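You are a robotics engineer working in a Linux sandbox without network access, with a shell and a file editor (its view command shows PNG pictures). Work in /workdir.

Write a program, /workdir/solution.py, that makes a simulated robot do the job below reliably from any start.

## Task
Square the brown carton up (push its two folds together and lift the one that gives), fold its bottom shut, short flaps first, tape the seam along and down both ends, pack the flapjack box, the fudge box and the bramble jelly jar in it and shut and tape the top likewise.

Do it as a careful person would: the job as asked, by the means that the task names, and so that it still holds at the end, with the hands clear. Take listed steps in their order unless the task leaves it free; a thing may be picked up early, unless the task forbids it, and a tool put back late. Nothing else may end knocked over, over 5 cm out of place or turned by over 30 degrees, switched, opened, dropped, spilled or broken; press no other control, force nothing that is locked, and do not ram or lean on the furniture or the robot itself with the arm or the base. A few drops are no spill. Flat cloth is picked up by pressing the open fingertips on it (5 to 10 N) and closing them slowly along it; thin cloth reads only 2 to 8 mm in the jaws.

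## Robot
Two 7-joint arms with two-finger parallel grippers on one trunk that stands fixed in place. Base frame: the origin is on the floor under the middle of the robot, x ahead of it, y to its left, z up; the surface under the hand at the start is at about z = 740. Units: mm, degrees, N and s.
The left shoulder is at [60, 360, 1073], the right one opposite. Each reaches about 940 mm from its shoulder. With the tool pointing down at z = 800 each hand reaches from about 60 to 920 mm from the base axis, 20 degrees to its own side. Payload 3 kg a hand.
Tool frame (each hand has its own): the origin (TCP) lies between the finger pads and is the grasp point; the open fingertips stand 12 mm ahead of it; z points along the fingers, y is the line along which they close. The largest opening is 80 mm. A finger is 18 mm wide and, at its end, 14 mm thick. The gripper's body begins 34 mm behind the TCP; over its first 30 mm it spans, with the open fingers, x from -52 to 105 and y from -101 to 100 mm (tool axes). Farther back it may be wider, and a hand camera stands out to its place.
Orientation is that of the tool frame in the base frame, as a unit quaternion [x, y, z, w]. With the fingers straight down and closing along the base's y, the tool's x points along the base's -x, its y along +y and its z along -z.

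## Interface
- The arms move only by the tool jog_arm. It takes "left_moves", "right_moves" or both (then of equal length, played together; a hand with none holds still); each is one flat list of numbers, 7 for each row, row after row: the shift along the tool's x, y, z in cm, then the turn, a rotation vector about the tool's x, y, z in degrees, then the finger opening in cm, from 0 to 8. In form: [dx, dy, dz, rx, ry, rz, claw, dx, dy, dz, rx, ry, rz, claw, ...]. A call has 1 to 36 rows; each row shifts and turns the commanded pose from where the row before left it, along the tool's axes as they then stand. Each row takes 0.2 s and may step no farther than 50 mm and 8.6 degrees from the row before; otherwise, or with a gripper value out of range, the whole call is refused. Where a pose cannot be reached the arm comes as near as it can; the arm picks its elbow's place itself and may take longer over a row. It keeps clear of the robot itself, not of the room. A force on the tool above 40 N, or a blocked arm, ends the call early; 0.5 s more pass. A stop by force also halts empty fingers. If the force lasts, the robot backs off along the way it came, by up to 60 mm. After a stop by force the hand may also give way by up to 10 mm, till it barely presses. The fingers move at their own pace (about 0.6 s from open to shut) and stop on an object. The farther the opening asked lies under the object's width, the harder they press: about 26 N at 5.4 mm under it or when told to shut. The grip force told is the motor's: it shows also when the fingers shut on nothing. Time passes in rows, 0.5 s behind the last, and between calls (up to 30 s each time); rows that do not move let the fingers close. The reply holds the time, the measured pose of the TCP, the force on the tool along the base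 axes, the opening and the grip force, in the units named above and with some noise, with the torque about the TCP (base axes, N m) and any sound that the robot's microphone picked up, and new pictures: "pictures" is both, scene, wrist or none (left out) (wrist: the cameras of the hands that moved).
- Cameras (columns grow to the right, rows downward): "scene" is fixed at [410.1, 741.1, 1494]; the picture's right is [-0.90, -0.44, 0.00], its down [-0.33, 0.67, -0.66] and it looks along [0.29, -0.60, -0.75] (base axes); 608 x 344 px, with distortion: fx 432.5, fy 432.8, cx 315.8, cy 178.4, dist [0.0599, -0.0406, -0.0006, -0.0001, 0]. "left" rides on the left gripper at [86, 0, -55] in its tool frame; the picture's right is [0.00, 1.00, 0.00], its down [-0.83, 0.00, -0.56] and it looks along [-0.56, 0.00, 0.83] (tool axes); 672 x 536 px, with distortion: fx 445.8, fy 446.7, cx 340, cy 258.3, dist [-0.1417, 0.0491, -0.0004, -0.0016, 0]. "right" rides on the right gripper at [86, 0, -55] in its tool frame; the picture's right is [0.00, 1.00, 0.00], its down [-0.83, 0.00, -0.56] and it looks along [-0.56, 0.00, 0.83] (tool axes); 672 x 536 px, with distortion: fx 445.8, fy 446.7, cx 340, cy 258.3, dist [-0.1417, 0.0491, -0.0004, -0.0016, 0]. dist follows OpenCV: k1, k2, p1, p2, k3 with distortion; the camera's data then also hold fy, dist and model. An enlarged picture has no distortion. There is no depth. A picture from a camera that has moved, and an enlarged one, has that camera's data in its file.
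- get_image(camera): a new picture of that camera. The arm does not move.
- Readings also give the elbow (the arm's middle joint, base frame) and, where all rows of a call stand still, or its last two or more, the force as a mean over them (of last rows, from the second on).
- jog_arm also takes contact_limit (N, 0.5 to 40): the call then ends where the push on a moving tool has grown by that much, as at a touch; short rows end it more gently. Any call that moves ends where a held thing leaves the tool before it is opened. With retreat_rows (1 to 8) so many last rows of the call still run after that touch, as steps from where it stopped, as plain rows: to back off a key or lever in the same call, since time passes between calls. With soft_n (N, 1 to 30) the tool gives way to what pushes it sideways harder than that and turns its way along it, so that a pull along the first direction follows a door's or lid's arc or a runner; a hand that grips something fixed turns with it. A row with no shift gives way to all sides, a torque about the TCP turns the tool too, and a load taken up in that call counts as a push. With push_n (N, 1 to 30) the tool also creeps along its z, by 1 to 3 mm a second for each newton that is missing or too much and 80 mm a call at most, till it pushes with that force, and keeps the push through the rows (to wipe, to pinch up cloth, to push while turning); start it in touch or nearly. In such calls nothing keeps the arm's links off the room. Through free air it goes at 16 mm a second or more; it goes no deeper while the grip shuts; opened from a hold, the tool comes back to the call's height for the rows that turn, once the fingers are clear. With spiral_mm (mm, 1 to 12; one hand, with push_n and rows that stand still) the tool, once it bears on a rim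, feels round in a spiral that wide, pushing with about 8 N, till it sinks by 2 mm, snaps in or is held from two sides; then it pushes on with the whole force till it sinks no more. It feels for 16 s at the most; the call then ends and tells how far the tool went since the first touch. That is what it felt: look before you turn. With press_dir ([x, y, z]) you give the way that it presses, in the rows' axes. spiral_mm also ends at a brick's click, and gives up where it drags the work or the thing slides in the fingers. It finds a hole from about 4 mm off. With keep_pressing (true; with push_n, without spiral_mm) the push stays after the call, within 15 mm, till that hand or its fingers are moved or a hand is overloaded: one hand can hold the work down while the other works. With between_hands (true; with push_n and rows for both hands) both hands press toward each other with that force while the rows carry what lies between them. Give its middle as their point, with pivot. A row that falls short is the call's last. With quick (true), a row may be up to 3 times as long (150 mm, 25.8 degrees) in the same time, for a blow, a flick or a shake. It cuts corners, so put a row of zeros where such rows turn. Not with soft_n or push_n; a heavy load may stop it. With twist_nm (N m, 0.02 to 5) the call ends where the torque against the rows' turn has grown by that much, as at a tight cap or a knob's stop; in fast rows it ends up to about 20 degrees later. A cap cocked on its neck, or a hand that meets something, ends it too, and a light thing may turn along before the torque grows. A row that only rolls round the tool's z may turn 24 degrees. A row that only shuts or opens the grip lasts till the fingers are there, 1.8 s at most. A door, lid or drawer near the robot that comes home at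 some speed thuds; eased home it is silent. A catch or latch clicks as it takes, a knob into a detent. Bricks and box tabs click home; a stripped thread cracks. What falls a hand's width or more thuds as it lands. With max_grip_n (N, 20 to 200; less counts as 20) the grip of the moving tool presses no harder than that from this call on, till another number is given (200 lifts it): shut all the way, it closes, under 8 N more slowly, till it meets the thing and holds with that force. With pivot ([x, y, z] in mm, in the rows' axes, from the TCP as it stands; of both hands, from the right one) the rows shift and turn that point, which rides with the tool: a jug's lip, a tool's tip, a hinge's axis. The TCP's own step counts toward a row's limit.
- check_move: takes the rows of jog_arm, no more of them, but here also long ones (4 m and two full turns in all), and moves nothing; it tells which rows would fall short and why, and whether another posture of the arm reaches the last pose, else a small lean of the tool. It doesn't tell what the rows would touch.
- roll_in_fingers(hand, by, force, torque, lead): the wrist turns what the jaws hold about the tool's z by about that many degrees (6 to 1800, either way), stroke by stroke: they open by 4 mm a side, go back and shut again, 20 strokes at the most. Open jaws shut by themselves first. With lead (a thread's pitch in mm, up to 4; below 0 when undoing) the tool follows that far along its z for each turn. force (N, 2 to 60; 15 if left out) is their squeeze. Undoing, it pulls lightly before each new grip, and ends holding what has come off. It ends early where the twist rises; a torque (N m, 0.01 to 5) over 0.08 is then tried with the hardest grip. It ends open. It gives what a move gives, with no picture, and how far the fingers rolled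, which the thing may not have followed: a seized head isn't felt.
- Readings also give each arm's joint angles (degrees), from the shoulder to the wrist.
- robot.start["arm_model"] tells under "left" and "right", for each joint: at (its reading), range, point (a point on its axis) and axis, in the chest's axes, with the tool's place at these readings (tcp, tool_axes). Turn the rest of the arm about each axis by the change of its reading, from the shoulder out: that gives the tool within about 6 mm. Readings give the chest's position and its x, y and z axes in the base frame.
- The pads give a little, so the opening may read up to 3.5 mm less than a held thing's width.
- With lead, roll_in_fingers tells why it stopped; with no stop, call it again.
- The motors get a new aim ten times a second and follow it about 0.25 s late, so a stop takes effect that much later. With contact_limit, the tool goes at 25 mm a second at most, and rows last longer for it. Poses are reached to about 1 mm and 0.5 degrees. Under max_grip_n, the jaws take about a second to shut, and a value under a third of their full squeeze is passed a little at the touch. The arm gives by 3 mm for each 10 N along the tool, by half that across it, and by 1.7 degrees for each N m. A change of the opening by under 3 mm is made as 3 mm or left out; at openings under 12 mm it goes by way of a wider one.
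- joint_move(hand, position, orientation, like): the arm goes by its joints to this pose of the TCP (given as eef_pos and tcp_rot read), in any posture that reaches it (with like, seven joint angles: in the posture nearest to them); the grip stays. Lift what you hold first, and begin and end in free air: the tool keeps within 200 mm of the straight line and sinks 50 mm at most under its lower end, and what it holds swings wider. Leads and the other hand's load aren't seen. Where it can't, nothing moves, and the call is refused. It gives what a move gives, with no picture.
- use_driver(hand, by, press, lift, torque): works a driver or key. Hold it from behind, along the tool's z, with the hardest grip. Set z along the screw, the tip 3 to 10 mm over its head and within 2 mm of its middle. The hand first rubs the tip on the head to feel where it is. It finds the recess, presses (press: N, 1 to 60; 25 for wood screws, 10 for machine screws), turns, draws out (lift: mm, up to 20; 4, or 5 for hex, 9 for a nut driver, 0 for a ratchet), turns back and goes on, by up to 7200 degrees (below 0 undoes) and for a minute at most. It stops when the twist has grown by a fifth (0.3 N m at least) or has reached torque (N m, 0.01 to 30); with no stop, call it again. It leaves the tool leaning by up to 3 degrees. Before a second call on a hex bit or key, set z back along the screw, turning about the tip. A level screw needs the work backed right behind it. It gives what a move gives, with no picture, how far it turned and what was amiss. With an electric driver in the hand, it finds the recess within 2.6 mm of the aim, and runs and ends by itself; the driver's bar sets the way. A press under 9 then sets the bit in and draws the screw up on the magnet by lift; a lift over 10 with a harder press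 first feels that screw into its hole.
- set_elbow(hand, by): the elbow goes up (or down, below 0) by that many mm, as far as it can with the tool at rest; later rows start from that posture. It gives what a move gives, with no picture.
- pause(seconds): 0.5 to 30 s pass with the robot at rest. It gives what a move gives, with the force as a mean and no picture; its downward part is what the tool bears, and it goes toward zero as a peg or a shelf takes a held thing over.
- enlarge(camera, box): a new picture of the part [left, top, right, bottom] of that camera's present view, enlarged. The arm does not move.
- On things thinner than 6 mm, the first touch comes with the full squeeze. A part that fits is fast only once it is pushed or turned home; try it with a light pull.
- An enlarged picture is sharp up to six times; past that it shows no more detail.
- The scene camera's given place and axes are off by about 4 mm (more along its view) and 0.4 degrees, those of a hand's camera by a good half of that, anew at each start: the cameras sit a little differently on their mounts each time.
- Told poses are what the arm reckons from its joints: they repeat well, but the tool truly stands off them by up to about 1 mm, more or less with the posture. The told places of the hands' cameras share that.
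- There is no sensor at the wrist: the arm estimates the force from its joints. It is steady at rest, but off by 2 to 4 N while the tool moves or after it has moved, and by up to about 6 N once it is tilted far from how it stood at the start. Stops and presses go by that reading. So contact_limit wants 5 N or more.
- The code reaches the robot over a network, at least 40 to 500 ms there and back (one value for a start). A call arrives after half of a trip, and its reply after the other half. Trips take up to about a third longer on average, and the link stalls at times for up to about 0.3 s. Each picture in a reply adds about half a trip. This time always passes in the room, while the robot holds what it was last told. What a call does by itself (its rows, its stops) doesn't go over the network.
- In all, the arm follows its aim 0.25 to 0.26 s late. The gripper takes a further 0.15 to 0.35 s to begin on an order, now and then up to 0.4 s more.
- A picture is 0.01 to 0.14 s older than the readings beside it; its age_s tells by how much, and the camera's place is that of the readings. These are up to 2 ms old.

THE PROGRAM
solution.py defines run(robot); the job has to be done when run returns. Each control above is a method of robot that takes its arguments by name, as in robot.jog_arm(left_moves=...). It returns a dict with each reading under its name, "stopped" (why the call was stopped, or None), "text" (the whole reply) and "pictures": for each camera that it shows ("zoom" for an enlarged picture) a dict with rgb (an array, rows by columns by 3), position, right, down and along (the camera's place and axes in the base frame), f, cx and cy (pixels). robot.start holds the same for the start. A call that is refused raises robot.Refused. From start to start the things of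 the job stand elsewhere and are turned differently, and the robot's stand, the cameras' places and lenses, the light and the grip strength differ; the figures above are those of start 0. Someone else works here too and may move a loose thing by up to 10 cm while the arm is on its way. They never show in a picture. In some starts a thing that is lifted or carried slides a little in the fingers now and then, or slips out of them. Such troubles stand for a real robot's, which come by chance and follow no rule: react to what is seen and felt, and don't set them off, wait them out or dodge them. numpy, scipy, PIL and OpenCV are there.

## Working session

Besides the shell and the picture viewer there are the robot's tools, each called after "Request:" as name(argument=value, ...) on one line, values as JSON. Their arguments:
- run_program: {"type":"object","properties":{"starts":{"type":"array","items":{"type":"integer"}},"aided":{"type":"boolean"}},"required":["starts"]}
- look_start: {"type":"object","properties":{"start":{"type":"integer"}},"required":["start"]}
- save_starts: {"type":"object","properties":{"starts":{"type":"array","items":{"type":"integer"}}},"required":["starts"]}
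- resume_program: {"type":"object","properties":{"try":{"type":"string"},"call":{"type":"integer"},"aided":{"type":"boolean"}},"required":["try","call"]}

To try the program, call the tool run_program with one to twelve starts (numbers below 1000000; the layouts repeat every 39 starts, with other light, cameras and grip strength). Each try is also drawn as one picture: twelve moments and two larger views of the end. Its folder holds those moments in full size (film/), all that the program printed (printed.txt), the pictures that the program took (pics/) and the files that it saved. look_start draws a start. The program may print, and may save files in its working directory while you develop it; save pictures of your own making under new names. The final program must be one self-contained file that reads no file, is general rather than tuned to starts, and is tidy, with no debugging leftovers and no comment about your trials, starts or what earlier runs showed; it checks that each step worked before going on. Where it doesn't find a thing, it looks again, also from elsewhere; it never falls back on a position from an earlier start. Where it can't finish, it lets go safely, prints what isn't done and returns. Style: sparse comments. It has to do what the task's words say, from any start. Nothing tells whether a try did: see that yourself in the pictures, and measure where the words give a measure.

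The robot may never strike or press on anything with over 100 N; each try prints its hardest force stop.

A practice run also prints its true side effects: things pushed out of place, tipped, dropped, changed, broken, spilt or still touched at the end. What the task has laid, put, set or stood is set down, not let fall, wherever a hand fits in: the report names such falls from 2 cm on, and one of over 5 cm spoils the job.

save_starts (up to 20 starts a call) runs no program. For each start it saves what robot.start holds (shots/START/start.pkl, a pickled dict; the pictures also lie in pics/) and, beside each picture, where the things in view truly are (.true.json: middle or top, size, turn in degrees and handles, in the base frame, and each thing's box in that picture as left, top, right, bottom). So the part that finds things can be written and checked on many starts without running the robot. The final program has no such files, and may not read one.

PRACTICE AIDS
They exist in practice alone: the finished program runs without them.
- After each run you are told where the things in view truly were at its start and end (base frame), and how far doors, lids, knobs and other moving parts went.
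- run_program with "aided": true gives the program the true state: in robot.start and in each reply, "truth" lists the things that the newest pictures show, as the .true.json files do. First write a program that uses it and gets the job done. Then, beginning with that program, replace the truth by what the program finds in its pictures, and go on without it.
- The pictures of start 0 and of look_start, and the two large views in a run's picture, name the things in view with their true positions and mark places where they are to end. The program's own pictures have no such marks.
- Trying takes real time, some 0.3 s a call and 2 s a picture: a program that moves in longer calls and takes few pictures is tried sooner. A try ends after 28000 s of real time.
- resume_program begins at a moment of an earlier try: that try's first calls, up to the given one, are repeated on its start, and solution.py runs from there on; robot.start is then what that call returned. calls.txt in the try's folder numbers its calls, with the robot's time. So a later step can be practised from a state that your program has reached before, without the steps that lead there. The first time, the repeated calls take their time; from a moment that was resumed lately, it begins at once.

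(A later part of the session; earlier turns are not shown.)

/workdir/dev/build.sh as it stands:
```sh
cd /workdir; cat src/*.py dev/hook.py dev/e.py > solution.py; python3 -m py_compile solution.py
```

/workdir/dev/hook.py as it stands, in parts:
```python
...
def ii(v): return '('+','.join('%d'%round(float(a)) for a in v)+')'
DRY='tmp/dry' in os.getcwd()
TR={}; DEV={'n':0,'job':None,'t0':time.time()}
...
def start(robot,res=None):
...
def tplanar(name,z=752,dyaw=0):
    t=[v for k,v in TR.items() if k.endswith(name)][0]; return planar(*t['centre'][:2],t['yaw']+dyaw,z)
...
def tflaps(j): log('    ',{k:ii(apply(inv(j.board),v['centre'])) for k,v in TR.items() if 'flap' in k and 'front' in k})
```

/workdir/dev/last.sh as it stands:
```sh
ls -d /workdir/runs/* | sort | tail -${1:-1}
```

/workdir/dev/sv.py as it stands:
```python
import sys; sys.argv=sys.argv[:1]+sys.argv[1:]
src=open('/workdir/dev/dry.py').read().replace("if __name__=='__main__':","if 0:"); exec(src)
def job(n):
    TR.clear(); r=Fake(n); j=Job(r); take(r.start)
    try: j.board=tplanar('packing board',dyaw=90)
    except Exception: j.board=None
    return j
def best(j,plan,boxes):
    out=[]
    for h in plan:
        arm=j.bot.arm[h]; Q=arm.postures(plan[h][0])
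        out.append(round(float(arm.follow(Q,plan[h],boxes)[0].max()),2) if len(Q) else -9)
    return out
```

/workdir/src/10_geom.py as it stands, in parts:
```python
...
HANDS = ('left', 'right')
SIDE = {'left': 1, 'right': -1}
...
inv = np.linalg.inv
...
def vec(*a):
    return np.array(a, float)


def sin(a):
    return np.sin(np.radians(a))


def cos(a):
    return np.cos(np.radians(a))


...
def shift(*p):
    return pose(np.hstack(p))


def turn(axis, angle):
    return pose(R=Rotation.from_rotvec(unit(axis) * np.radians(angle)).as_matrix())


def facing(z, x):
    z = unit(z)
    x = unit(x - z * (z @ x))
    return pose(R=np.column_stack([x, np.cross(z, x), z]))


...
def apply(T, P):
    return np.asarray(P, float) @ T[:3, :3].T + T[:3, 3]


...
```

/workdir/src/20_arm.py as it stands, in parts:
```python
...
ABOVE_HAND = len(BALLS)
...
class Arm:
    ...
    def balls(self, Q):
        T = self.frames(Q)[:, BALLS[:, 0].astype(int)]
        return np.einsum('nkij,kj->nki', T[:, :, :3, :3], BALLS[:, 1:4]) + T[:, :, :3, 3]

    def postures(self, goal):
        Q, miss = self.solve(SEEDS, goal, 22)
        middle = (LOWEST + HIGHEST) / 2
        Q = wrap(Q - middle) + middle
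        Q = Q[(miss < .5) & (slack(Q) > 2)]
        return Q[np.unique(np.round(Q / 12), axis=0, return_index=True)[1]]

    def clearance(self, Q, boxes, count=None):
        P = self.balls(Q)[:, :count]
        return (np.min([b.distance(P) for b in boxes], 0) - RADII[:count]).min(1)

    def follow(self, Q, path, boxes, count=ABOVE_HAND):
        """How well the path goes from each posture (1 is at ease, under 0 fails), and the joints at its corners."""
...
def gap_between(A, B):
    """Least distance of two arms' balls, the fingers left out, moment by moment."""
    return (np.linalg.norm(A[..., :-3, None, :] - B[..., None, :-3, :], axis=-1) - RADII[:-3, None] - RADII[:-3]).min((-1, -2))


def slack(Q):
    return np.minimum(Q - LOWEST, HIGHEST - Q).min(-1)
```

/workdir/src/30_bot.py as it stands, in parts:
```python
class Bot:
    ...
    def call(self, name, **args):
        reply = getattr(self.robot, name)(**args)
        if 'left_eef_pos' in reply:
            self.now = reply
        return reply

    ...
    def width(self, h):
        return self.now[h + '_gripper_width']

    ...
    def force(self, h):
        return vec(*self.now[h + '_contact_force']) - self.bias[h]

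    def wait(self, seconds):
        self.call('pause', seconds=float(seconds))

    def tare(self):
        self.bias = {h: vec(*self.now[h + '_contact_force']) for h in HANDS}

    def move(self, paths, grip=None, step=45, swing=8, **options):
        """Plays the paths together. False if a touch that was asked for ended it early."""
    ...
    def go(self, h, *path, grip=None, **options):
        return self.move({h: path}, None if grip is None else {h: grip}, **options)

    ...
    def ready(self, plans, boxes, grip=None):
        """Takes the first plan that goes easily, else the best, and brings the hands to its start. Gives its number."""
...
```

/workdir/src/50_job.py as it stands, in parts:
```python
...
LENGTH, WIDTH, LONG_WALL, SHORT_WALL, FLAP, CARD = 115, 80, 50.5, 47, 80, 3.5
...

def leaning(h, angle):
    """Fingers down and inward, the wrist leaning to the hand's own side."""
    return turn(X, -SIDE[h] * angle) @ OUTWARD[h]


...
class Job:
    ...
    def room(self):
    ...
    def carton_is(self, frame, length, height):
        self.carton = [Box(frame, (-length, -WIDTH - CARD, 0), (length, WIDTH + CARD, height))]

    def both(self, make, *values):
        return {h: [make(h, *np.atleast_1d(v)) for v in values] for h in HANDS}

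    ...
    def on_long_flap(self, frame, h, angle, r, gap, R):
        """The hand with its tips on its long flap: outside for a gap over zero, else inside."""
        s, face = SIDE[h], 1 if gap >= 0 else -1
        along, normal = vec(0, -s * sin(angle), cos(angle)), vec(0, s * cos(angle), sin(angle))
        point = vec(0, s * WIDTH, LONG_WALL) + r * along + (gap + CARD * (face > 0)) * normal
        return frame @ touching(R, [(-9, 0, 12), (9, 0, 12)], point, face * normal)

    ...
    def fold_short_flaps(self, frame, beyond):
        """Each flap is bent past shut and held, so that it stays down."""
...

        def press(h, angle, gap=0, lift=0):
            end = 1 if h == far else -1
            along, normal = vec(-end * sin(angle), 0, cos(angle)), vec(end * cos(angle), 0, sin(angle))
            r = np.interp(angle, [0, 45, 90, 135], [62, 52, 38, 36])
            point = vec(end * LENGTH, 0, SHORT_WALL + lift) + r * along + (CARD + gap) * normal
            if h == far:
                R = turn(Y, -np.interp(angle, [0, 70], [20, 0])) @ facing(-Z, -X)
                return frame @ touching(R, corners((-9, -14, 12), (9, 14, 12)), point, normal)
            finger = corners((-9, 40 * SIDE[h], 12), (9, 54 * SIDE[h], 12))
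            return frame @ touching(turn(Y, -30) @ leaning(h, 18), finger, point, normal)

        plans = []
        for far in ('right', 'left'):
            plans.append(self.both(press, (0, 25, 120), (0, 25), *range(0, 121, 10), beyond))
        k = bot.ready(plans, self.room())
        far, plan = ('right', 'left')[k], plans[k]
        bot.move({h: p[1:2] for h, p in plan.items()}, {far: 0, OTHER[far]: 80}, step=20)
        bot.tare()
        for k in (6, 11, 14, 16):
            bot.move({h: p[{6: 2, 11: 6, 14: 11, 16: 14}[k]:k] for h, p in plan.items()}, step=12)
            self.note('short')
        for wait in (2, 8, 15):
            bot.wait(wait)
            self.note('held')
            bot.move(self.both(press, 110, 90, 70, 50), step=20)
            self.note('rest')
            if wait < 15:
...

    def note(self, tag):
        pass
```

```bash
cd /workdir && cat $(sh dev/last.sh)/log.txt
```

```text
    ready 0 [0.74] [None, array([ 36.,   9., -30., 128., 102.,  77., -21.])]
15 58s squeezed l e(0,6,-1) F(0,12,0) r e(1,-6,0) F(-1,-10,2) | br(0,86,118) ba(3,-78,119) 90.0 90 lw=90 rw=90
16 64s turned l e(1,6,-1) F(0,10,-1) r e(1,-6,0) F(-2,-9,-1) | br(-18,91,136) ba(-18,-73,137) 180.0 90 lw=90 rw=90
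17 66s down l e(-1,1,-1) F(-1,-1,-2) r e(0,0,0) F(0,0,-2) | br(-19,91,131) ba(-19,-73,131) -180.0 90 lw=90 rw=90
18 68s stood l e(-1,0,0) F(0,1,-2) r e(-1,0,0) F(-2,-1,-1) | br(-19,91,131) ba(-19,-73,131) -180.0 90 lw=90 rw=90
     {'front bottom flap': '(-19,91,223)', 'front top flap': '(-19,91,40)'}
    ready 0 [1.0] [array([ -2.,   6.,  24., 108.,  16.,  61., -76.]), array([ 41.,  11., -15., 101.,  22.,  62., -73.])]
22 82s spread l e(0,-1,3) F(0,-2,6) r e(1,0,3) F(-1,5,3) | br(-21,91,131) ba(-21,-73,131) -180.0 90 bbf=-59 fbf=-59 lw=90 rw=90
23 84s spread l e(0,0,3) F(-2,1,6) r e(0,1,2) F(1,1,5) | br(-20,91,131) ba(-21,-73,131) -180.0 90 bbf=-106 fbf=-106 lw=90 rw=90
25 90s rest l e(0,0,0) F(1,1,-1) r e(0,0,0) F(1,0,-2) | br(-21,91,131) ba(-21,-73,131) -180.0 90 bbf=-60 fbf=-60 lw=90 rw=90
     {'front bottom flap': '(-21,126,202)', 'front top flap': '(-21,91,40)'}
    ready 0 [0.77] [array([ 41., -26.,   1., 154., -14.,  18., -41.]), array([ 10.,  46.,  40.,  55., -42.,  72.,  45.])]
29 100s short l e(-1,0,2) F(-4,0,1) r e(1,-1,2) F(5,-2,3) | br(-20,91,131) ba(-22,-73,131) -180.0 90 bbf=-60 fbf=-60 lbf=27 lw=89 rbf=28 rw=89
30 102s short l e(2,0,3) F(3,2,5) r e(-1,1,2) F(0,-1,6) | br(-20,91,131) ba(-22,-73,131) -180.0 90 bbf=-60 fbf=-60 lbf=77 lw=89 rbf=75 rw=89
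31 103s short l e(2,0,3) F(3,0,5) r e(-2,1,3) F(0,0,6) | br(-20,91,131) ba(-22,-73,131) -180.0 90 bbf=-60 fbf=-60 lbf=102 lw=89 rbf=101 rw=89
32 104s short l e(1,0,3) F(2,0,3) r e(-2,1,2) F(-1,-1,5) | br(-20,91,131) ba(-22,-73,131) -180.0 90 bbf=-60 fbf=-60 lbf=122 lw=89 rbf=121 rw=89
33 107s held l e(1,0,2) F(2,-1,2) r e(-1,1,2) F(-1,-1,5) | br(-20,91,131) ba(-22,-73,131) -180.0 90 bbf=-60 fbf=-60 lbf=122 lw=89 rbf=121 rw=89
34 109s rest l e(-1,0,-1) F(0,1,-3) r e(0,0,0) F(2,0,1) | br(-20,91,131) ba(-22,-73,131) 180.0 90 bbf=-60 fbf=-60 lbf=69 lw=90 rbf=68 rw=90
36 119s held l e(0,0,1) F(1,-1,3) r e(0,0,3) F(1,1,8) | br(-19,90,131) ba(-21,-73,131) -180.0 90 bbf=-60 fbf=-60 lbf=122 lw=89 rbf=124 rw=89
37 120s rest l e(0,0,0) F(1,0,-2) r e(-1,-1,0) F(2,-1,0) | br(-19,90,131) ba(-21,-73,131) 180.0 90 bbf=-60 fbf=-60 lbf=73 lw=89 rbf=74 rw=89
39 138s held l e(0,0,2) F(1,1,3) r e(-1,0,2) F(2,0,4) | br(-19,91,131) ba(-21,-73,131) -180.0 90 bbf=-60 fbf=-60 lbf=122 lw=89 rbf=123 rw=89
40 139s rest l e(-1,0,-1) F(0,0,-2) r e(0,0,0) F(2,2,1) | br(-20,91,131) ba(-22,-73,131) -180.0 90 bbf=-60 fbf=-60 lbf=74 lw=89 rbf=74 rw=89
     {'front bottom flap': '(-20,126,202)', 'front top flap': '(-20,90,40)'}
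end call 41 real 136 s
```

```bash
cd /workdir
python3 - <<'E'
s=open('src/50_job.py').read()
a=s.index("        for k in (6, 11, 14, 16):"); b=s.index("    def note(self, tag)")
s=s[:a]+'''        bot.move({h: p[2:] for h, p in plan.items()}, step=12)
        self.note('short')
        bot.wait(6)
        bot.move(self.both(press, 110, 90, 70, 50, (50, 10, 130)), step=25)
        self.note('rest')

    def on_top(self, frame, h, x, y, yaw=0, press=3):
        """Fingertips on the shut flaps."""
        return frame @ shift(x, y, LONG_WALL + CARD - press) @ turn(Z, yaw) @ leaning(h, 40) @ shift(-9, 0, -12)

    def fold_long_flaps(self, frame):
        """Ends with the left fingers holding both flaps shut."""
        bot = self.bot

        def press(h, angle, r=None, gap=0, lift=0):
            r = r or np.interp(angle, [-60, 30, 90], [68, 58, 45])
            return shift(0, 0, lift) @ self.on_long_flap(frame, h, angle, r, gap, leaning(h, np.interp(angle, [-60, 0], [50, 40])))

        plan = self.both(press, (-75, 110, 10, 160), (-75, 110, 10), *range(-75, 91, 15))
        hold = [self.on_top(frame, 'left', *a) for a in ((0, 35), (-55, 35), (-55, 32, 45), (-55, 0, 45))]
        aside = [self.on_top(frame, 'right', *a) for a in ((0, -35), (60, -45), (60, -45), (60, -45))]
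        away = [self.on_top(frame, 'right', 60, -60, 0, -20), self.on_top(frame, 'right', 60, -200, 0, -150)]
        bot.ready([{'left': plan['left'] + hold, 'right': plan['right'] + aside + away}], self.room(), dict.fromkeys(HANDS, 60))
        bot.move({h: p[1:3] for h, p in plan.items()}, dict.fromkeys(HANDS, 60), step=30)
        bot.tare()
        for a, b in ((3, 8), (8, 9), (9, 10), (10, 12), (12, 14)):
            bot.move({h: p[a:b] for h, p in plan.items()}, step=12)
            self.note('long')
        bot.move({'left': hold[:3], 'right': aside[:3]}, {'left': 30, 'right': 30}, step=15)
        self.note('swung')
        bot.go('left', hold[3], step=10)
        self.note('across')
        bot.go('right', *away, step=30)
        self.note('held')

    def take_gun(self):
        bot = self.bot
        grip = self.gun @ ROLLER @ GRIP
        path = [shift(0, 0, z) @ grip for z in (200, 40, 0)]
        bot.ready([{'right': path}], self.room(), {'right': 45})
        bot.go('right', *path[1:], grip=45, step=25)
        bot.go('right', grip, grip=0)
        bot.wait(1)
        bot.go('right', path[1], shift(0, 0, 260) @ grip, step=25)
        self.note('gun %.1f' % bot.width('right'))

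    def roller_at(self, frame, x, z, tilt):
        return frame @ shift(x, 0, z) @ turn(Y, -tilt) @ facing(-Y, -Z) @ GRIP

'''+s[b:]
s=s.replace('''def leaning(''','''# The tape gun: its roller from its middle, and the hand from the roller.
ROLLER, ROLLER_RADIUS = shift(141.5, -50.5, 0), 12
GRIP = shift(-183.5, 33.5, 3) @ turn(Y, 180)


def leaning(''',1)
open('src/50_job.py','w').write(s)
E
cat > dev/e.py <<'E'
def experiment(robot):
    j=start(robot,None if DRY else ('028_start30',41)); b=j.bot
    if DRY: j.board=tplanar('packing board',dyaw=90); j.station=j.board@shift(-20,10,0)
    j.gun=tplanar('tape gun',z=781)
    j.carton_is(j.station,119,261)
    frame=j.station@shift(0,0,LONG_WALL+FLAP)
    j.fold_long_flaps(frame); tflaps(j)
    b.call('get_image',camera='left')
    j.carton_is(j.station,119,185)
    j.take_gun()
    b.ready([{'right':[j.roller_at(frame,x,z,t) for x,z,t in ((170,130,-30),(150,4,-40),(130,4,-40),(130,66,-30),(0,66,0),(-130,66,50),(-130,4,80),(-130,4,40))]}],j.room())
    j.note('ready'); b.call('get_image',camera='scene')
E
sh dev/build.sh; python3 dev/dry.py 30 | cut -c1-150 | grep -v "e(0"
```

```text
    ready 0 [0.02] [None, array([   6.,    3.,    1.,  117.,   56.,   66., -110.])]
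     {'front bottom flap': '(-91,100,2)', 'front top flap': '(91,100,2)'}
    ready 0 [1.0] [None, array([ 42.,   6., -36., 126.,   4.,  49.,  -1.])]
    ready 0 [0.0] None
Traceback (most recent call last):
  File "<string>", line 599, in run
  File "<string>", line 618, in experiment
  File "<string>", line 305, in ready
Trouble: the arms have no posture for their next move

end call 17 real 2 s
```

```bash
cd /workdir && cat >> dev/sv.py <<'E'
def why(j,plan,boxes,top=1):
    tr={}
    for h,path in plan.items():
        arm=j.bot.arm[h]; Q=arm.postures(path[0])
        if not len(Q): print(h,'no posture'); continue
        s,track=arm.follow(Q,path,boxes)
        for i in np.argsort(-s)[:top][::-1]:
            q=track[i]; tr[h]=arm.balls(q)
            print(h,'score %.2f'%s[i],q[0].round(),q[-1].round()); print('   clear',ii(arm.clearance(q,boxes,ABOVE_HAND)),'slack',ii(slack(q)),'q4',ii(q[:,3]))
    if len(tr)==2:
        n=min(len(t) for t in tr.values()); print('   gap',ii(gap_between(tr['left'][:n],tr['right'][:n])))
    return tr
E
cat > tmp/s1.py <<'E'
exec(open('/workdir/dev/sv.py').read())
j=job(30); j.station=j.board@shift(-20,10,0); frame=j.station@shift(0,0,LONG_WALL+FLAP); j.carton_is(j.station,119,185)
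def rd(plans,boxes,grip=None): why(j,plans[0],boxes); raise Trouble
j.bot.ready=rd
try: j.fold_long_flaps(frame)
except Trouble: pass
P=[j.roller_at(frame,x,z,t) for x,z,t in ((170,130,-30),(150,4,-40),(130,4,-40),(130,66,-30),(0,66,0),(-130,66,50),(-130,4,80),(-130,4,40))]
tr=why(j,{'right':P},j.room(),2)
print([ii(apply(inv(frame),p[:3,3])) for p in P])
arm=j.bot.arm['left']; T=j.on_top(frame,'left',-55,0,45); Q=arm.postures(T)
print([ii(gap_between(tr['right'],arm.balls(q))) for q in Q[:4]])
E
python3 tmp/s1.py
```

```text
left score 1.00 [-79.  66.  98. 120. -21.  55. -64.] [ -8.  17.  38. 141. -11. -13.  -8.]
   clear (170,91,110,123,148,165,181,195,196,183,167,153,143,133,128,128,113,97) slack (33,28,29,30,33,35,38,41,41,41,41,41,40,40,40,43,20,20) q4 (120,125,126,126,125,124,124,122,122,121,121,121,121,121,120,131,143,141)
right score 0.85 [  27.    3.  -20.  117.   57.   67. -111.] [  28.   14.  -22.  103.   49.   68. -104.]
   clear (26,26,34,37,43,48,52,50,46,42,39,39,39,40,39,71,71,71,63,41) slack (57,53,54,54,55,56,57,58,59,60,61,62,62,62,63,68,68,68,71,71) q4 (117,121,120,120,119,118,117,116,115,114,113,112,112,112,111,99,99,99,101,103)
   gap (408,408,322,315,289,256,218,177,142,110,85,72,67,66,53,95,91,63)
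right no posture
['(291,-3,272)', '(294,-3,123)', '(274,-3,123)', '(251,-3,208)', '(34,-3,250)', '(-249,-3,210)', '(-305,-3,69)', '(-222,-3,166)']Traceback (most recent call last):
  File "/workdir/tmp/s1.py", line 11, in <module>
    print([ii(gap_between(tr['right'],arm.balls(q))) for q in Q[:4]])
                          ~~^^^^^^^^^
KeyError: 'right'
```

```bash
cd /workdir && cat > tmp/s1.py <<'E'
exec(open('/workdir/dev/sv.py').read())
j=job(30); j.station=j.board@shift(-20,10,0); frame=j.station@shift(0,0,LONG_WALL+FLAP); j.carton_is(j.station,119,185)
for t0 in (0,-10):
  P=[j.roller_at(frame,x,z,t) for x,z,t in ((130,130,0),(143,4,t0),(130,4,t0),(130,66,t0),(0,66,0),(-130,66,50),(-130,4,80),(-130,4,40))]
  tr=why(j,{'right':P},j.room(),2)
  arm=j.bot.arm['left']; T=j.on_top(frame,'left',-55,0,45); Q=arm.postures(T)
  print([ii(gap_between(tr['right'],arm.balls(q))) for q in Q[:2]])
  T=j.on_top(frame,'left',-55,56,0); Q=arm.postures(T)
  print([ii(gap_between(tr['right'],arm.balls(q))) for q in Q[:2]])
E
python3 tmp/s1.py
```

```text
right score 0.74 [21. 41. -7. 67. 99. 77. 72.] [ 30.  -5.   3. 150. 118.  72. -10.]
   clear (35,41,40,38,32,68,58,88) slack (47,48,51,53,61,20,15,24) q4 (67,66,71,70,105,154,159,150)
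right score 0.74 [19. 40. -4. 67. 97. 76. 72.] [ 26.  -5.   7. 150. 118.  72. -10.]
   clear (31,36,36,33,27,65,59,87) slack (47,48,51,53,62,20,15,24) q4 (67,66,71,70,105,154,159,150)
['(176,138,126,154,89,57,101,27)', '(196,138,126,154,89,10,56,18)']
['(213,141,137,172,125,144,169,131)', '(213,141,137,172,125,145,169,131)']
right score 0.74 [21. 41. -7. 67. 99. 77. 72.] [ 30.  -5.   3. 150. 118.  72. -10.]
   clear (35,40,41,39,32,68,58,88) slack (47,38,43,39,61,20,15,24) q4 (67,51,58,57,105,154,159,150)
right score 0.74 [19. 40. -4. 67. 97. 76. 72.] [ 26.  -5.   7. 150. 118.  72. -10.]
   clear (31,37,37,35,27,65,59,87) slack (47,39,43,39,62,20,15,24) q4 (67,51,58,57,105,154,159,150)
['(176,169,157,182,89,57,101,27)', '(196,169,157,182,89,10,56,18)']
['(213,158,152,186,125,144,169,131)', '(213,158,152,186,125,145,169,131)']
```

```bash
cd /workdir && sed -i 's/((170,130,-30),(150,4,-40),(130,4,-40),(130,66,-30),(0,66,0),(-130,66,50),(-130,4,80),(-130,4,40))\]}\],j.room())/((145,130,0),(145,4,-10),(130,4,-10),(130,66,-10),(0,66,0))]}],j.room())/' dev/e.py && sh dev/build.sh; python3 dev/dry.py 30 | cut -c1-150 | grep -v "e(0"
```

```text
    ready 0 [0.02] [None, array([   6.,    3.,    1.,  117.,   56.,   66., -110.])]
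     {'front bottom flap': '(-91,100,2)', 'front top flap': '(91,100,2)'}
    ready 0 [1.0] [None, array([ 42.,   6., -36., 126.,   4.,  49.,  -1.])]
    ready 0 [1.0] [None, None]
end call 19 real 2 s
```

Request:
resume_program(try="028_start30", call=41, aided=true)

```text
start 30: the program ran to its end; ended at 183 s after 19 calls; force stops 0; side effects: treat box right bottom is still touched; treat gun is still touched; picture: runs/029_start30/film.png
truly, at the start (base frame, mm): brown carton middle [632.0, 126.0, 754.0], turned -90.0 degrees; flapjack box middle [642.0, 387.0, 772.0], turned 146.0 degrees; brown carton inside top [587.0, 126.0, 835.0], turned -90.0 degrees; fudge box middle [484.0, 296.0, 770.0], turned 45.0 degrees; bramble jelly jar middle [773.0, 326.0, 783.0], turned 125.0 degrees; brown carton back wall middle [632.0, -34.0, 763.0], turned to 178.0 degrees (shut 90.0, open 0.0); brown carton back bottom flap middle [541.0, -34.0, 763.0], turned to 0.0 degrees (shut 90.0, open 0.0); brown carton back top flap middle [723.0, -34.0, 763.0], turned to 0.0 degrees (shut 90.0, open 0.0); packing board middle [632.0, 26.0, 746.0], turned -90.0 degrees; brown carton front bottom flap middle [541.0, 126.0, 754.0], turned to 0.0 degrees (shut 90.0, open 0.0); brown carton left wall middle [632.0, 161.0, 760.0], turned to 2.0 degrees (shut 90.0, open 0.0); brown carton front top flap middle [723.0, 126.0, 754.0], turned to 0.0 degrees (shut 90.0, open 0.0); brown carton left bottom flap middle [545.0, 161.0, 760.0], turned to 0.0 degrees (shut 90.0, open 0.0); brown carton left top flap middle [719.0, 161.0, 760.0], turned to 0.0 degrees (shut 90.0, open 0.0); blue tape gun middle [636.0, -277.0, 781.0], turned 5.0 degrees;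 apple middle [398.0, 754.0, 827.0], turned -160.0 degrees
truly, at the end (base frame, mm): brown carton middle [711.0, 86.0, 821.0], turned -149.0 degrees; flapjack box middle [642.0, 387.0, 772.0], turned 146.0 degrees; brown carton inside top [715.0, 82.0, 914.0], turned -149.0 degrees; fudge box middle [484.0, 296.0, 770.0], turned 45.0 degrees; bramble jelly jar middle [773.0, 326.0, 783.0], turned 125.0 degrees; brown carton right bottom flap middle [581.0, 31.0, 932.0], turned to 46.0 degrees (shut 90.0, open 0.0); blue tape gun middle [809.0, 38.0, 1154.0], turned 89.0 degrees; brown carton back bottom flap middle [641.0, 21.0, 1001.0], turned to -47.5 degrees (shut 90.0, open 0.0); brown carton right wall middle [589.0, -28.0, 878.0], turned to 52.9 degrees (shut 90.0, open 0.0); brown carton back wall middle [666.0, -22.0, 934.0], turned to 127.1 degrees (shut 90.0, open 0.0); brown carton right top flap middle [627.0, -92.0, 832.0], turned to 0.2 degrees (shut 90.0, open 0.0); brown carton front bottom flap middle [669.0, 157.0, 839.0], turned to -44.6 degrees (shut 90.0, open 0.0); brown carton back top flap middle [706.0, -89.0, 885.0], turned to 0.3 degrees (shut 90.0, open 0.0); brown carton left bottom flap middle [732.0, 143.0, 903.0], turned to 43.8 degrees (shut 90.0, open 0.0); packing board middle [632.0, 26.0, 746.0], turned -90.0 degrees; brown carton left wall middle [789.0, 91.0, 877.0], turned to 52.9 degrees (shut 90.0, open 0.0)
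truly, parts that move: brown carton back wall turns from 90 (shut) to 0 (open) degrees: 178 at the start, 89.8 to 178 on the way, 127.1 at the end; brown carton back bottom flap turns from 90 (shut) to 0 (open) degrees: 0 at the start, -106.3 to 0 on the way, -47.5 at the end; brown carton back top flap turns from 90 (shut) to 0 (open) degrees: 0 at the start, -0.1 to 0.6 on the way, 0.3 at the end; brown carton front bottom flap turns from 90 (shut) to 0 (open) degrees: 0 at the start, -105.8 to 0 on the way, -44.6 at the end; brown carton left wall turns from 90 (shut) to 0 (open) degrees: 2 at the start, 2 to 90.2 on the way, 52.9 at the end; brown carton front top flap turns from 90 (shut) to 0 (open) degrees: 0 at the start, 0 to 2.3 on the way, 2.3 at the end; brown carton left bottom flap turns from 90 (shut) to 0 (open) degrees: 0 at the start, 0 to 122.5 on the way, 43.8 at the end; brown carton left top flap turns from 90 (shut) to 0 (open) degrees: 0 at the start, 0 to 0 on the way, 0 at the end
```

```bash
cd /workdir && cat $(sh dev/last.sh)/log.txt
```

```text
    ready 0 [0.85] [array([  -2.,    3.,    0.,  117.,   53.,   73., -114.]), array([  27.,    3.,  -20.,  117.,   57.,   67., -111.])]
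45 154s long l e(0,1,1) F(2,4,-1) r e(0,-1,1) F(0,-3,0) | br(-3,86,193) ba(-30,-75,201) 180.0 87 bbf=-34 fbf=-27 lbf=73 lw=80 rbf=74 rw=80
46 155s long l e(1,3,1) F(0,6,0) r e(-1,-1,1) F(0,-6,0) | br(5,76,200) ba(-89,-57,201) -180.0 90 bbf=-33 fbf=-31 lbf=45 lw=54 rbf=45 rw=54
47 156s long l e(0,1,1) F(0,5,1) r e(0,-1,1) F(-1,-4,-1) | br(34,58,201) ba(-95,-39,199) 180.0 90 bbf=-37 fbf=-35 lbf=34 lw=36 rbf=33 rw=36
48 158s long l e(0,0,1) F(1,2,1) r e(0,-1,0) F(-2,-3,1) | br(51,39,179) ba(-99,-20,177) 180.0 90 bbf=-38 fbf=-36 lbf=25 lw=20 rbf=22 rw=20
49 159s long l e(0,0,1) F(0,3,3) r e(0,-1,1) F(-1,-2,1) | br(53,36,159) ba(-99,-17,156) 180.0 90 bbf=-38 fbf=-36 lbf=24 lw=18 rbf=21 rw=18
50 162s swung l e(0,1,1) F(-1,2,0) r e(0,0,1) F(-1,-3,0) | br(70,63,142) ba(-54,-37,168) -169.0 83 bbf=-46 fbf=-43 lbf=28 lw=26 rbf=26 rw=26
51 163s across l e(1,3,0) F(1,6,-2) r e(0,-2,1) F(-3,-5,1) | br(83,32,141) ba(-55,-46,170) -166.0 78 bbf=-52 fbf=-41 lbf=22 lw=15 rbf=18 rw=15
52 166s held l e(0,0,0) F(-1,2,-1) r e(0,0,0) F(-1,-1,-1) | br(94,46,116) ba(1,-75,173) -174.0 63 bbf=-48 fbf=-44 ftf=2 lbf=43 lw=49 rbf=40 rw=49
     {'front bottom flap': '(87,108,174)', 'front top flap': '(98,3,36)'}
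  ! 53 get_image  {'taken': ''}
    ready 0 [0.49] [None, None]
58 178s gun 21.8 l e(0,0,0) F(1,2,-1) r e(-1,0,0) F(1,0,-3) | br(94,46,116) ba(1,-75,173) -174.0 63 bbf=-48 fbf=-44 ftf=2 lbf=43 lw=49 rbf=40 rw=49
    ready 0 [1.0] [None, array([ 23.,  45., -12.,  61., 102.,  78.,  75.])]
59 183s ready l e(0,0,0) F(0,2,0) r e(0,0,0) F(0,-2,-2) | br(79,60,69) ba(34,-48,182) -149.0 32 bbf=-48 fbf=-45 ftf=2 lbf=44 lw=53 rbf=46 rw=53
  ! 60 get_image  {'taken': ''}
end call 60 real 231 s
```

```bash
cd /workdir
python3 - <<'E'
s=open('src/50_job.py').read()
a=s.index("        def press(h, angle, r=None"); b=s.index("        hold = [self.on_top")
s=s[:a]+'''        def press(h, angle, gap=0, lift=0):
            R = leaning(h, np.interp(angle, [-20, 0, 30, 60], [-8, 0, 28, 40]))
            if angle > 0:
                return self.on_long_flap(frame, h, angle, np.interp(angle, [0, 30, 90], [62, 60, 45]), 0, R)
            # A push under a splayed flap would lift the carton, so the fingers' sides take its edge.
            edge = vec(0, SIDE[h] * (WIDTH + gap - FLAP * sin(angle) + CARD * cos(angle)), LONG_WALL + FLAP * cos(angle) + lift)
            return frame @ shift(edge) @ R @ shift(9, 0, np.interp(angle, [-70, 0], [0, 7]))

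        plan = self.both(press, (-75, 12, 170), (-75, 12), *range(-75, 91, 15))
'''+s[b:]
s=s.replace("for a, b in ((3, 8), (8, 9), (9, 10), (10, 12), (12, 14)):","for a, b in ((3, 6), (6, 8), (8, 9), (9, 10), (10, 12), (12, 14)):")
open('src/50_job.py','w').write(s)
s=open('dev/e.py').read()
s=s.replace("    j.carton_is(j.station,119,185)\n","    j.carton_is(j.station,119,185)\n    if not DRY and min(TR[n+' bottom flap']['now'] for n in ('front','back'))<80: return\n")
open('dev/e.py','w').write(s)
E
sh dev/build.sh; python3 dev/dry.py 30 | cut -c1-150 | grep -v "e(0"
```

```text
    ready 0 [0.23] [None, array([ 30.,   8.,  -7., 100.,  -7.,  75., -65.])]
     {'front bottom flap': '(-91,100,2)', 'front top flap': '(91,100,2)'}
    ready 0 [1.0] [None, array([ 42.,   6., -36., 126.,   4.,  49.,  -1.])]
    ready 0 [1.0] [None, None]
end call 20 real 1 s
```

Request:
resume_program(try="028_start30", call=41, aided=true)

```text
start 30: the program ran to its end; ended at 157 s after 7 calls; force stops 1, the hardest at 47 N; side effects: treat box back bottom is still touched; treat box front bottom is still touched; picture: runs/030_start30/film.png
truly, at the start (base frame, mm): brown carton middle [632.0, 126.0, 754.0], turned -90.0 degrees; flapjack box middle [642.0, 387.0, 772.0], turned 146.0 degrees; brown carton inside top [587.0, 126.0, 835.0], turned -90.0 degrees; fudge box middle [484.0, 296.0, 770.0], turned 45.0 degrees; bramble jelly jar middle [773.0, 326.0, 783.0], turned 125.0 degrees; brown carton back wall middle [632.0, -34.0, 763.0], turned to 178.0 degrees (shut 90.0, open 0.0); brown carton back bottom flap middle [541.0, -34.0, 763.0], turned to 0.0 degrees (shut 90.0, open 0.0); brown carton back top flap middle [723.0, -34.0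, 763.0], turned to 0.0 degrees (shut 90.0, open 0.0); packing board middle [632.0, 26.0, 746.0], turned -90.0 degrees; brown carton front bottom flap middle [541.0, 126.0, 754.0], turned to 0.0 degrees (shut 90.0, open 0.0); brown carton left wall middle [632.0, 161.0, 760.0], turned to 2.0 degrees (shut 90.0, open 0.0); brown carton front top flap middle [723.0, 126.0, 754.0], turned to 0.0 degrees (shut 90.0, open 0.0); brown carton left bottom flap middle [545.0, 161.0, 760.0], turned to 0.0 degrees (shut 90.0, open 0.0); brown carton left top flap middle [719.0, 161.0, 760.0], turned to 0.0 degrees (shut 90.0, open 0.0); blue tape gun middle [636.0, -277.0, 781.0], turned 5.0 degrees; apple middle [398.0, 754.0, 827.0], turned -160.0 degrees
truly, at the end (base frame, mm): brown carton middle [612.0, 117.0, 883.0], turned -180.0 degrees; flapjack box middle [642.0, 387.0, 772.0], turned 146.0 degrees; fudge box middle [484.0, 296.0, 770.0], turned 45.0 degrees; bramble jelly jar middle [773.0, 326.0, 783.0], turned 125.0 degrees; brown carton back bottom flap middle [612.0, -40.0, 974.0], turned to 9.0 degrees (shut 90.0, open 0.0); brown carton front bottom flap middle [612.0, 111.0, 974.0], turned to 9.0 degrees (shut 90.0, open 0.0); brown carton back wall middle [612.0, -46.0, 883.0], turned to 90.1 degrees (shut 90.0, open 0.0); brown carton left bottom flap middle [690.0, 35.0, 942.0], turned to 73.6 degrees (shut 90.0, open 0.0); brown carton right bottom flap middle [534.0, 35.0, 941.0], turned to 74.3 degrees (shut 90.0, open 0.0); brown carton left wall middle [729.0, 35.0, 883.0], turned to 89.9 degrees (shut 90.0, open 0.0); brown carton right wall middle [495.0, 35.0, 883.0], turned to 89.9 degrees (shut 90.0, open 0.0); brown carton back top flap middle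 [612.0, -46.0, 792.0], turned to 0.4 degrees (shut 90.0, open 0.0); brown carton front top flap middle [612.0, 117.0, 792.0], turned to 0.9 degrees (shut 90.0, open 0.0); brown carton left top flap middle [729.0, 35.0, 796.0], turned to 0.0 degrees (shut 90.0, open 0.0); brown carton right top flap middle [495.0, 35.0, 796.0], turned to 0.2 degrees (shut 90.0, open 0.0); packing board middle [632.0, 26.0, 746.0], turned -90.0 degrees
truly, parts that move: brown carton back wall turns from 90 (shut) to 0 (open) degrees: 178 at the start, 90.1 to 178 on the way, 90.1 at the end; brown carton back bottom flap turns from 90 (shut) to 0 (open) degrees: 0 at the start, -60.2 to 9.3 on the way, 9 at the end; brown carton back top flap turns from 90 (shut) to 0 (open) degrees: 0 at the start, 0 to 0.4 on the way, 0.4 at the end; brown carton front bottom flap turns from 90 (shut) to 0 (open) degrees: 0 at the start, -60 to 9.4 on the way, 9 at the end; brown carton left wall turns from 90 (shut) to 0 (open) degrees: 2 at the start, 2 to 89.9 on the way, 89.9 at the end; brown carton front top flap turns from 90 (shut) to 0 (open) degrees: 0 at the start, 0 to 0.9 on the way, 0.9 at the end; brown carton left bottom flap turns from 90 (shut) to 0 (open) degrees: 0 at the start, 0 to 73.6 on the way, 73.6 at the end; brown carton left top flap turns from 90 (shut) to 0 (open) degrees: 0 at the start, 0 to 0 on the way, 0 at the end
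```

```bash
cd /workdir && cat $(sh dev/last.sh)/log.txt
```

```text
    ready 0 [0.85] [None, array([ 42.,   8., -19., 100.,  -5.,  75., -66.])]
45 153s long l e(0,1,1) F(-1,3,2) r e(0,-1,1) F(2,-3,1) | br(-20,91,131) ba(-22,-73,131) -180.0 90 bbf=-30 fbf=-31 lbf=73 lw=89 rbf=74 rw=89
46 154s long l e(0,0,4) F(0,2,7) r e(0,-1,4) F(0,-3,6) | br(-20,91,131) ba(-22,-73,131) -180.0 90 lbf=73 lw=89 rbf=74 rw=89
47 156s long l e(1,6,1) F(0,15,3) r e(2,-6,1) F(1,-16,3) | br(-20,91,131) ba(-20,-72,131) -180.0 90 bbf=9 fbf=9 lbf=74 lw=90 rbf=74 rw=90
  ! 48 jog_arm stopped in row 2 (right hand): the force on the tool passed its limit at 47 N (the readings are from after the {}
Traceback (most recent call last):
  File "solution.py", line 603, in run
    try: experiment(robot)
         ~~~~~~~~~~^^^^^^^
  File "solution.py", line 618, in experiment
    j.fold_long_flaps(frame); tflaps(j)
    ~~~~~~~~~~~~~~~~~^^^^^^^
  File "solution.py", line 525, in fold_long_flaps
    bot.move({h: p[a:b] for h, p in plan.items()}, step=12)
    ~~~~~~~~^^^^^^^^^^^^^^^^^^^^^^^^^^^^^^^^^^^^^^^^^^^^^^^
  File "solution.py", line 259, in move
    raise Trouble('a move was stopped: ' + reply['stopped'])
<run_path>.Trouble: a move was stopped: stopped in row 2 (right hand): the force on the tool passed its limit at 47 N (the readings are from after the stop); the commanded pose is now the measured one

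end call 48 real 30 s
```

```bash
cd /workdir
python3 - <<'E'
s=open('src/50_job.py').read()
s=s.replace('''        self.note('short')
        bot.wait(6)
''','''        self.note('short')
        for a in (138, 146, 154, 162):
            bot.move(self.both(press, a), step=12)
            self.note('short %d' % a)
            if max(np.linalg.norm(bot.force(h)) for h in HANDS) > 14:
                break
        bot.wait(10)
        self.note('held')
''').replace("bot.move(self.both(press, 110, 90, 70, 50, (50, 10, 130)), step=25)","bot.move(self.both(press, 130, 110, 90, 70, (70, 10, 130)), step=25)")
open('src/50_job.py','w').write(s)
E
cp dev/e.py tmp/e_long.py
cat > dev/e.py <<'E'
def experiment(robot):
    j=start(robot,None if DRY else ('028_start30',41)); b=j.bot
    if DRY: j.board=tplanar('packing board',dyaw=90); j.station=j.board@shift(-20,10,0)
    j.gun=tplanar('tape gun',z=781)
    j.carton_is(j.station,119,261)
    frame=j.station@shift(0,0,LONG_WALL+FLAP)
    j.fold_short_flaps(frame,130); tflaps(j)
E
sh dev/build.sh; python3 dev/dry.py 30 | cut -c1-150 | grep -v "e(0"
```

```text
    ready 0 [0.24, 0.23] [None, array([ 29.,  41.,   4.,  57., -14.,  66.,  36.])]
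  ?? call 10 arm gap 29 bad 13
     {'front bottom flap': '(-91,100,2)', 'front top flap': '(91,100,2)'}
end call 10 real 1 s
```

Request:
resume_program(try="028_start30", call=41, aided=true)

```text
start 30: the program ran to its end; ended at 169 s after 10 calls; force stops 0; side effects: none; picture: runs/031_start30/film.png
truly, at the start (base frame, mm): brown carton middle [632.0, 126.0, 754.0], turned -90.0 degrees; flapjack box middle [642.0, 387.0, 772.0], turned 146.0 degrees; brown carton inside top [587.0, 126.0, 835.0], turned -90.0 degrees; fudge box middle [484.0, 296.0, 770.0], turned 45.0 degrees; bramble jelly jar middle [773.0, 326.0, 783.0], turned 125.0 degrees; brown carton back wall middle [632.0, -34.0, 763.0], turned to 178.0 degrees (shut 90.0, open 0.0); brown carton back bottom flap middle [541.0, -34.0, 763.0], turned to 0.0 degrees (shut 90.0, open 0.0); brown carton back top flap middle [723.0, -34.0, 763.0], turned to 0.0 degrees (shut 90.0, open 0.0); packing board middle [632.0, 26.0, 746.0], turned -90.0 degrees; brown carton front bottom flap middle [541.0, 126.0, 754.0], turned to 0.0 degrees (shut 90.0, open 0.0); brown carton left wall middle [632.0, 161.0, 760.0], turned to 2.0 degrees (shut 90.0, open 0.0); brown carton front top flap middle [723.0, 126.0, 754.0], turned to 0.0 degrees (shut 90.0, open 0.0); brown carton left bottom flap middle [545.0, 161.0, 760.0], turned to 0.0 degrees (shut 90.0, open 0.0); brown carton left top flap middle [719.0, 161.0, 760.0], turned to 0.0 degrees (shut 90.0, open 0.0); blue tape gun middle [636.0, -277.0, 781.0], turned 5.0 degrees; apple middle [398.0, 754.0, 827.0], turned -160.0 degrees
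truly, at the end (base frame, mm): brown carton middle [613.0, 117.0, 883.0], turned -180.0 degrees; flapjack box middle [642.0, 387.0, 772.0], turned 146.0 degrees; brown carton inside top [613.0, 35.0, 928.0], turned -180.0 degrees; fudge box middle [484.0, 296.0, 770.0], turned 45.0 degrees; bramble jelly jar middle [773.0, 326.0, 783.0], turned 125.0 degrees; brown carton right bottom flap middle [536.0, 35.0, 926.0], turned to 95.5 degrees (shut 90.0, open 0.0); brown carton left bottom flap middle [688.0, 36.0, 927.0], turned to 93.9 degrees (shut 90.0, open 0.0); brown carton right wall middle [495.0, 35.0, 883.0], turned to 89.3 degrees (shut 90.0, open 0.0); brown carton front bottom flap middle [613.0, 152.0, 954.0], turned to -59.9 degrees (shut 90.0, open 0.0); brown carton back bottom flap middle [611.0, -82.0, 954.0], turned to -60.1 degrees (shut 90.0, open 0.0); brown carton left wall middle [729.0, 35.0, 883.0], turned to 89.3 degrees (shut 90.0, open 0.0); brown carton back wall middle [611.0, -47.0, 883.0], turned to 90.7 degrees (shut 90.0, open 0.0); brown carton right top flap middle [495.0, 35.0, 796.0], turned to 0.2 degrees (shut 90.0, open 0.0); brown carton left top flap middle [729.0, 35.0, 796.0], turned to 0.0 degrees (shut 90.0, open 0.0); brown carton front top flap middle [613.0, 117.0, 792.0], turned to 0.5 degrees (shut 90.0, open 0.0); brown carton back top flap middle [611.0, -46.0, 792.0], turned to 0.5 degrees (shut 90.0, open 0.0)
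truly, parts that move: brown carton back wall turns from 90 (shut) to 0 (open) degrees: 178 at the start, 90.7 to 178 on the way, 90.7 at the end; brown carton back bottom flap turns from 90 (shut) to 0 (open) degrees: 0 at the start, -60.2 to 0 on the way, -60.1 at the end; brown carton back top flap turns from 90 (shut) to 0 (open) degrees: 0 at the start, 0 to 0.6 on the way, 0.5 at the end; brown carton front bottom flap turns from 90 (shut) to 0 (open) degrees: 0 at the start, -60 to 0 on the way, -59.9 at the end; brown carton left wall turns from 90 (shut) to 0 (open) degrees: 2 at the start, 2 to 89.3 on the way, 89.3 at the end; brown carton front top flap turns from 90 (shut) to 0 (open) degrees: 0 at the start, 0 to 0.7 on the way, 0.5 at the end; brown carton left bottom flap turns from 90 (shut) to 0 (open) degrees: 0 at the start, 0 to 154.6 on the way, 93.9 at the end; brown carton left top flap turns from 90 (shut) to 0 (open) degrees: 0 at the start, 0 to 0 on the way, 0 at the end
```

```bash
cd /workdir && cat $(sh dev/last.sh)/log.txt
```

```text
    ready 0 [0.81] [array([ 98., -42., -53., 148., -68.,  41.,  -5.]), None]
45 152s short l e(0,0,1) F(0,0,4) r e(-1,0,3) F(-3,-1,3) | br(-19,91,131) ba(-21,-73,131) 180.0 90 bbf=-60 fbf=-60 lbf=121 lw=89 rbf=124 rw=89
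46 153s short 138 l e(0,0,1) F(0,0,3) r e(-1,0,3) F(-3,-1,4) | br(-18,91,131) ba(-21,-73,131) 180.0 90 bbf=-60 fbf=-60 lbf=129 lw=89 rbf=132 rw=89
47 154s short 146 l e(0,0,1) F(2,0,4) r e(-1,0,1) F(-4,-2,2) | br(-18,91,131) ba(-21,-73,131) 180.0 90 bbf=-60 fbf=-60 lbf=138 lw=89 rbf=140 rw=89
48 155s short 154 l e(0,0,1) F(1,0,4) r e(-2,1,1) F(-3,-2,2) | br(-18,91,131) ba(-20,-73,131) 180.0 90 bbf=-60 fbf=-60 lbf=145 lw=89 rbf=149 rw=89
49 156s short 162 l e(2,0,2) F(5,0,7) r e(-2,0,1) F(-4,-1,0) | br(-18,91,131) ba(-20,-73,131) 180.0 90 bbf=-60 fbf=-60 lbf=154 lw=89 rbf=156 rw=89
50 167s held l e(1,0,2) F(4,0,6) r e(-2,0,0) F(-4,0,0) | br(-19,91,131) ba(-21,-73,131) 180.0 90 bbf=-60 fbf=-60 lbf=155 lw=89 rbf=157 rw=89
51 169s rest l e(0,1,0) F(-1,0,-2) r e(-1,0,0) F(1,-2,-1) | br(-19,91,131) ba(-21,-73,131) -180.0 90 bbf=-60 fbf=-60 lbf=94 lw=89 rbf=96 rw=89
     {'front bottom flap': '(-19,126,202)', 'front top flap': '(-19,91,40)'}
end call 51 real 57 s
```

```bash
cd /workdir
cp tmp/e_long.py dev/e.py; sed -i "s/('028_start30',41)/('031_start30',51)/" dev/e.py; sh dev/build.sh
```

```text
(no output)
```

Request:
resume_program(try="031_start30", call=51, aided=true)

```text
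start 30: the program ran to its end; ended at 195 s after 13 calls; force stops 0; side effects: treat box front bottom is still touched; picture: runs/032_start30/film.png
truly, at the start (base frame, mm): brown carton middle [632.0, 126.0, 754.0], turned -90.0 degrees; flapjack box middle [642.0, 387.0, 772.0], turned 146.0 degrees; brown carton inside top [587.0, 126.0, 835.0], turned -90.0 degrees; fudge box middle [484.0, 296.0, 770.0], turned 45.0 degrees; bramble jelly jar middle [773.0, 326.0, 783.0], turned 125.0 degrees; brown carton back wall middle [632.0, -34.0, 763.0], turned to 178.0 degrees (shut 90.0, open 0.0); brown carton back bottom flap middle [541.0, -34.0, 763.0], turned to 0.0 degrees (shut 90.0, open 0.0); brown carton back top flap middle [723.0, -34.0, 763.0], turned to 0.0 degrees (shut 90.0, open 0.0); packing board middle [632.0, 26.0, 746.0], turned -90.0 degrees; brown carton front bottom flap middle [541.0, 126.0, 754.0], turned to 0.0 degrees (shut 90.0, open 0.0); brown carton left wall middle [632.0, 161.0, 760.0], turned to 2.0 degrees (shut 90.0, open 0.0); brown carton front top flap middle [723.0, 126.0, 754.0], turned to 0.0 degrees (shut 90.0, open 0.0); brown carton left bottom flap middle [545.0, 161.0, 760.0], turned to 0.0 degrees (shut 90.0, open 0.0); brown carton left top flap middle [719.0, 161.0, 760.0], turned to 0.0 degrees (shut 90.0, open 0.0); blue tape gun middle [636.0, -277.0, 781.0], turned 5.0 degrees; apple middle [398.0, 754.0, 827.0], turned -160.0 degrees
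truly, at the end (base frame, mm): brown carton middle [606.0, 100.0, 883.0], turned -168.0 degrees; flapjack box middle [642.0, 387.0, 772.0], turned 146.0 degrees; brown carton inside top [622.0, 20.0, 928.0], turned -168.0 degrees; fudge box middle [484.0, 296.0, 770.0], turned 45.0 degrees; bramble jelly jar middle [773.0, 326.0, 783.0], turned 125.0 degrees; brown carton right bottom flap middle [547.0, 5.0, 926.0], turned to 95.3 degrees (shut 90.0, open 0.0); brown carton front bottom flap middle [614.0, 61.0, 934.0], turned to 90.5 degrees (shut 90.0, open 0.0); brown carton right wall middle [508.0, -4.0, 883.0], turned to 89.7 degrees (shut 90.0, open 0.0); brown carton back bottom flap middle [633.0, -33.0, 964.0], turned to 43.4 degrees (shut 90.0, open 0.0); brown carton left bottom flap middle [697.0, 36.0, 928.0], turned to 93.7 degrees (shut 90.0, open 0.0); brown carton back wall middle [638.0, -60.0, 883.0], turned to 90.3 degrees (shut 90.0, open 0.0); brown carton right top flap middle [508.0, -3.0, 796.0], turned to 0.2 degrees (shut 90.0, open 0.0); brown carton front top flap middle [605.0, 102.0, 792.0], turned to -1.9 degrees (shut 90.0, open 0.0); brown carton left wall middle [736.0, 44.0, 883.0], turned to 89.7 degrees (shut 90.0, open 0.0); brown carton back top flap middle [638.0, -58.0, 792.0], turned to 2.9 degrees (shut 90.0, open 0.0); packing board middle [632.0, 26.0, 746.0], turned -90.0 degrees
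truly, parts that move: brown carton back wall turns from 90 (shut) to 0 (open) degrees: 178 at the start, 88.3 to 178 on the way, 90.3 at the end; brown carton back bottom flap turns from 90 (shut) to 0 (open) degrees: 0 at the start, -60.2 to 89.6 on the way, 43.4 at the end; brown carton back top flap turns from 90 (shut) to 0 (open) degrees: 0 at the start, 0 to 3 on the way, 2.9 at the end; brown carton front bottom flap turns from 90 (shut) to 0 (open) degrees: 0 at the start, -60 to 90.5 on the way, 90.5 at the end; brown carton left wall turns from 90 (shut) to 0 (open) degrees: 2 at the start, 2 to 91.7 on the way, 89.7 at the end; brown carton front top flap turns from 90 (shut) to 0 (open) degrees: 0 at the start, -1.9 to 0.7 on the way, -1.9 at the end; brown carton left bottom flap turns from 90 (shut) to 0 (open) degrees: 0 at the start, 0 to 154.6 on the way, 93.7 at the end; brown carton left top flap turns from 90 (shut) to 0 (open) degrees: 0 at the start, 0 to 0 on the way, 0 at the end
```

```bash
cd /workdir && cat $(sh dev/last.sh)/log.txt
```

```text
    ready 0 [0.85] [array([ 34.,   4., -18., 106.,  -7.,  73., -71.]), array([ 42.,   8., -19., 100.,  -5.,  75., -66.])]
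55 180s long l e(0,0,1) F(0,1,2) r e(0,-1,1) F(0,-3,2) | br(-19,91,131) ba(-21,-73,131) -180.0 90 bbf=-30 fbf=-31 lbf=94 lw=89 rbf=96 rw=89
56 182s long l e(0,0,3) F(-1,3,7) r e(0,-1,4) F(-1,-3,6) | br(-18,90,131) ba(-21,-73,131) -180.0 90 lbf=94 lw=89 rbf=96 rw=89
57 183s long l e(0,1,1) F(0,1,2) r e(0,0,0) F(-1,-2,0) | br(-18,90,131) ba(-21,-73,131) -180.0 90 bbf=16 fbf=14 lbf=94 lw=89 rbf=95 rw=89
58 184s long l e(0,1,1) F(-2,1,2) r e(0,-1,0) F(-2,-3,1) | br(-18,91,131) ba(-21,-73,131) 180.0 90 bbf=30 fbf=29 lbf=94 lw=89 rbf=95 rw=89
59 186s long l e(0,0,3) F(1,-1,9) r e(0,-1,4) F(-2,-1,7) | br(-17,91,131) ba(-21,-73,131) 180.0 90 bbf=57 fbf=56 lbf=94 lw=89 rbf=95 rw=89
60 187s long l e(0,-2,3) F(-1,-6,10) r e(-1,2,4) F(-1,5,10) | br(-18,91,131) ba(-21,-73,131) 180.0 90 bbf=84 fbf=84 lbf=94 lw=89 rbf=95 rw=89
61 190s swung l e(-1,2,3) F(0,2,7) r e(-1,-1,3) F(-4,-3,6) | br(-25,85,131) ba(4,-76,131) -172.0 90 bbf=89 btf=2 fbf=89 ftf=-1 lbf=94 lw=92 rbf=95 rw=92
62 192s across l e(-1,2,2) F(-1,5,7) r e(1,-2,3) F(-2,-4,5) | br(-26,77,131) ba(8,-84,131) -168.0 90 bbf=90 btf=3 fbf=90 ftf=-2 lbf=94 lw=90 rbf=95 rw=90
63 195s held l e(-1,0,2) F(1,1,7) r e(0,0,-1) F(-1,-1,0) | br(-26,74,131) ba(6,-86,131) -168.0 90 bbf=43 btf=3 fbf=90 ftf=-2 lbf=94 lw=90 rbf=95 rw=90
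     {'front bottom flap': '(-18,35,182)', 'front top flap': '(-27,76,40)'}
  ! 64 get_image  {'taken': ''}
end call 64 real 110 s
```

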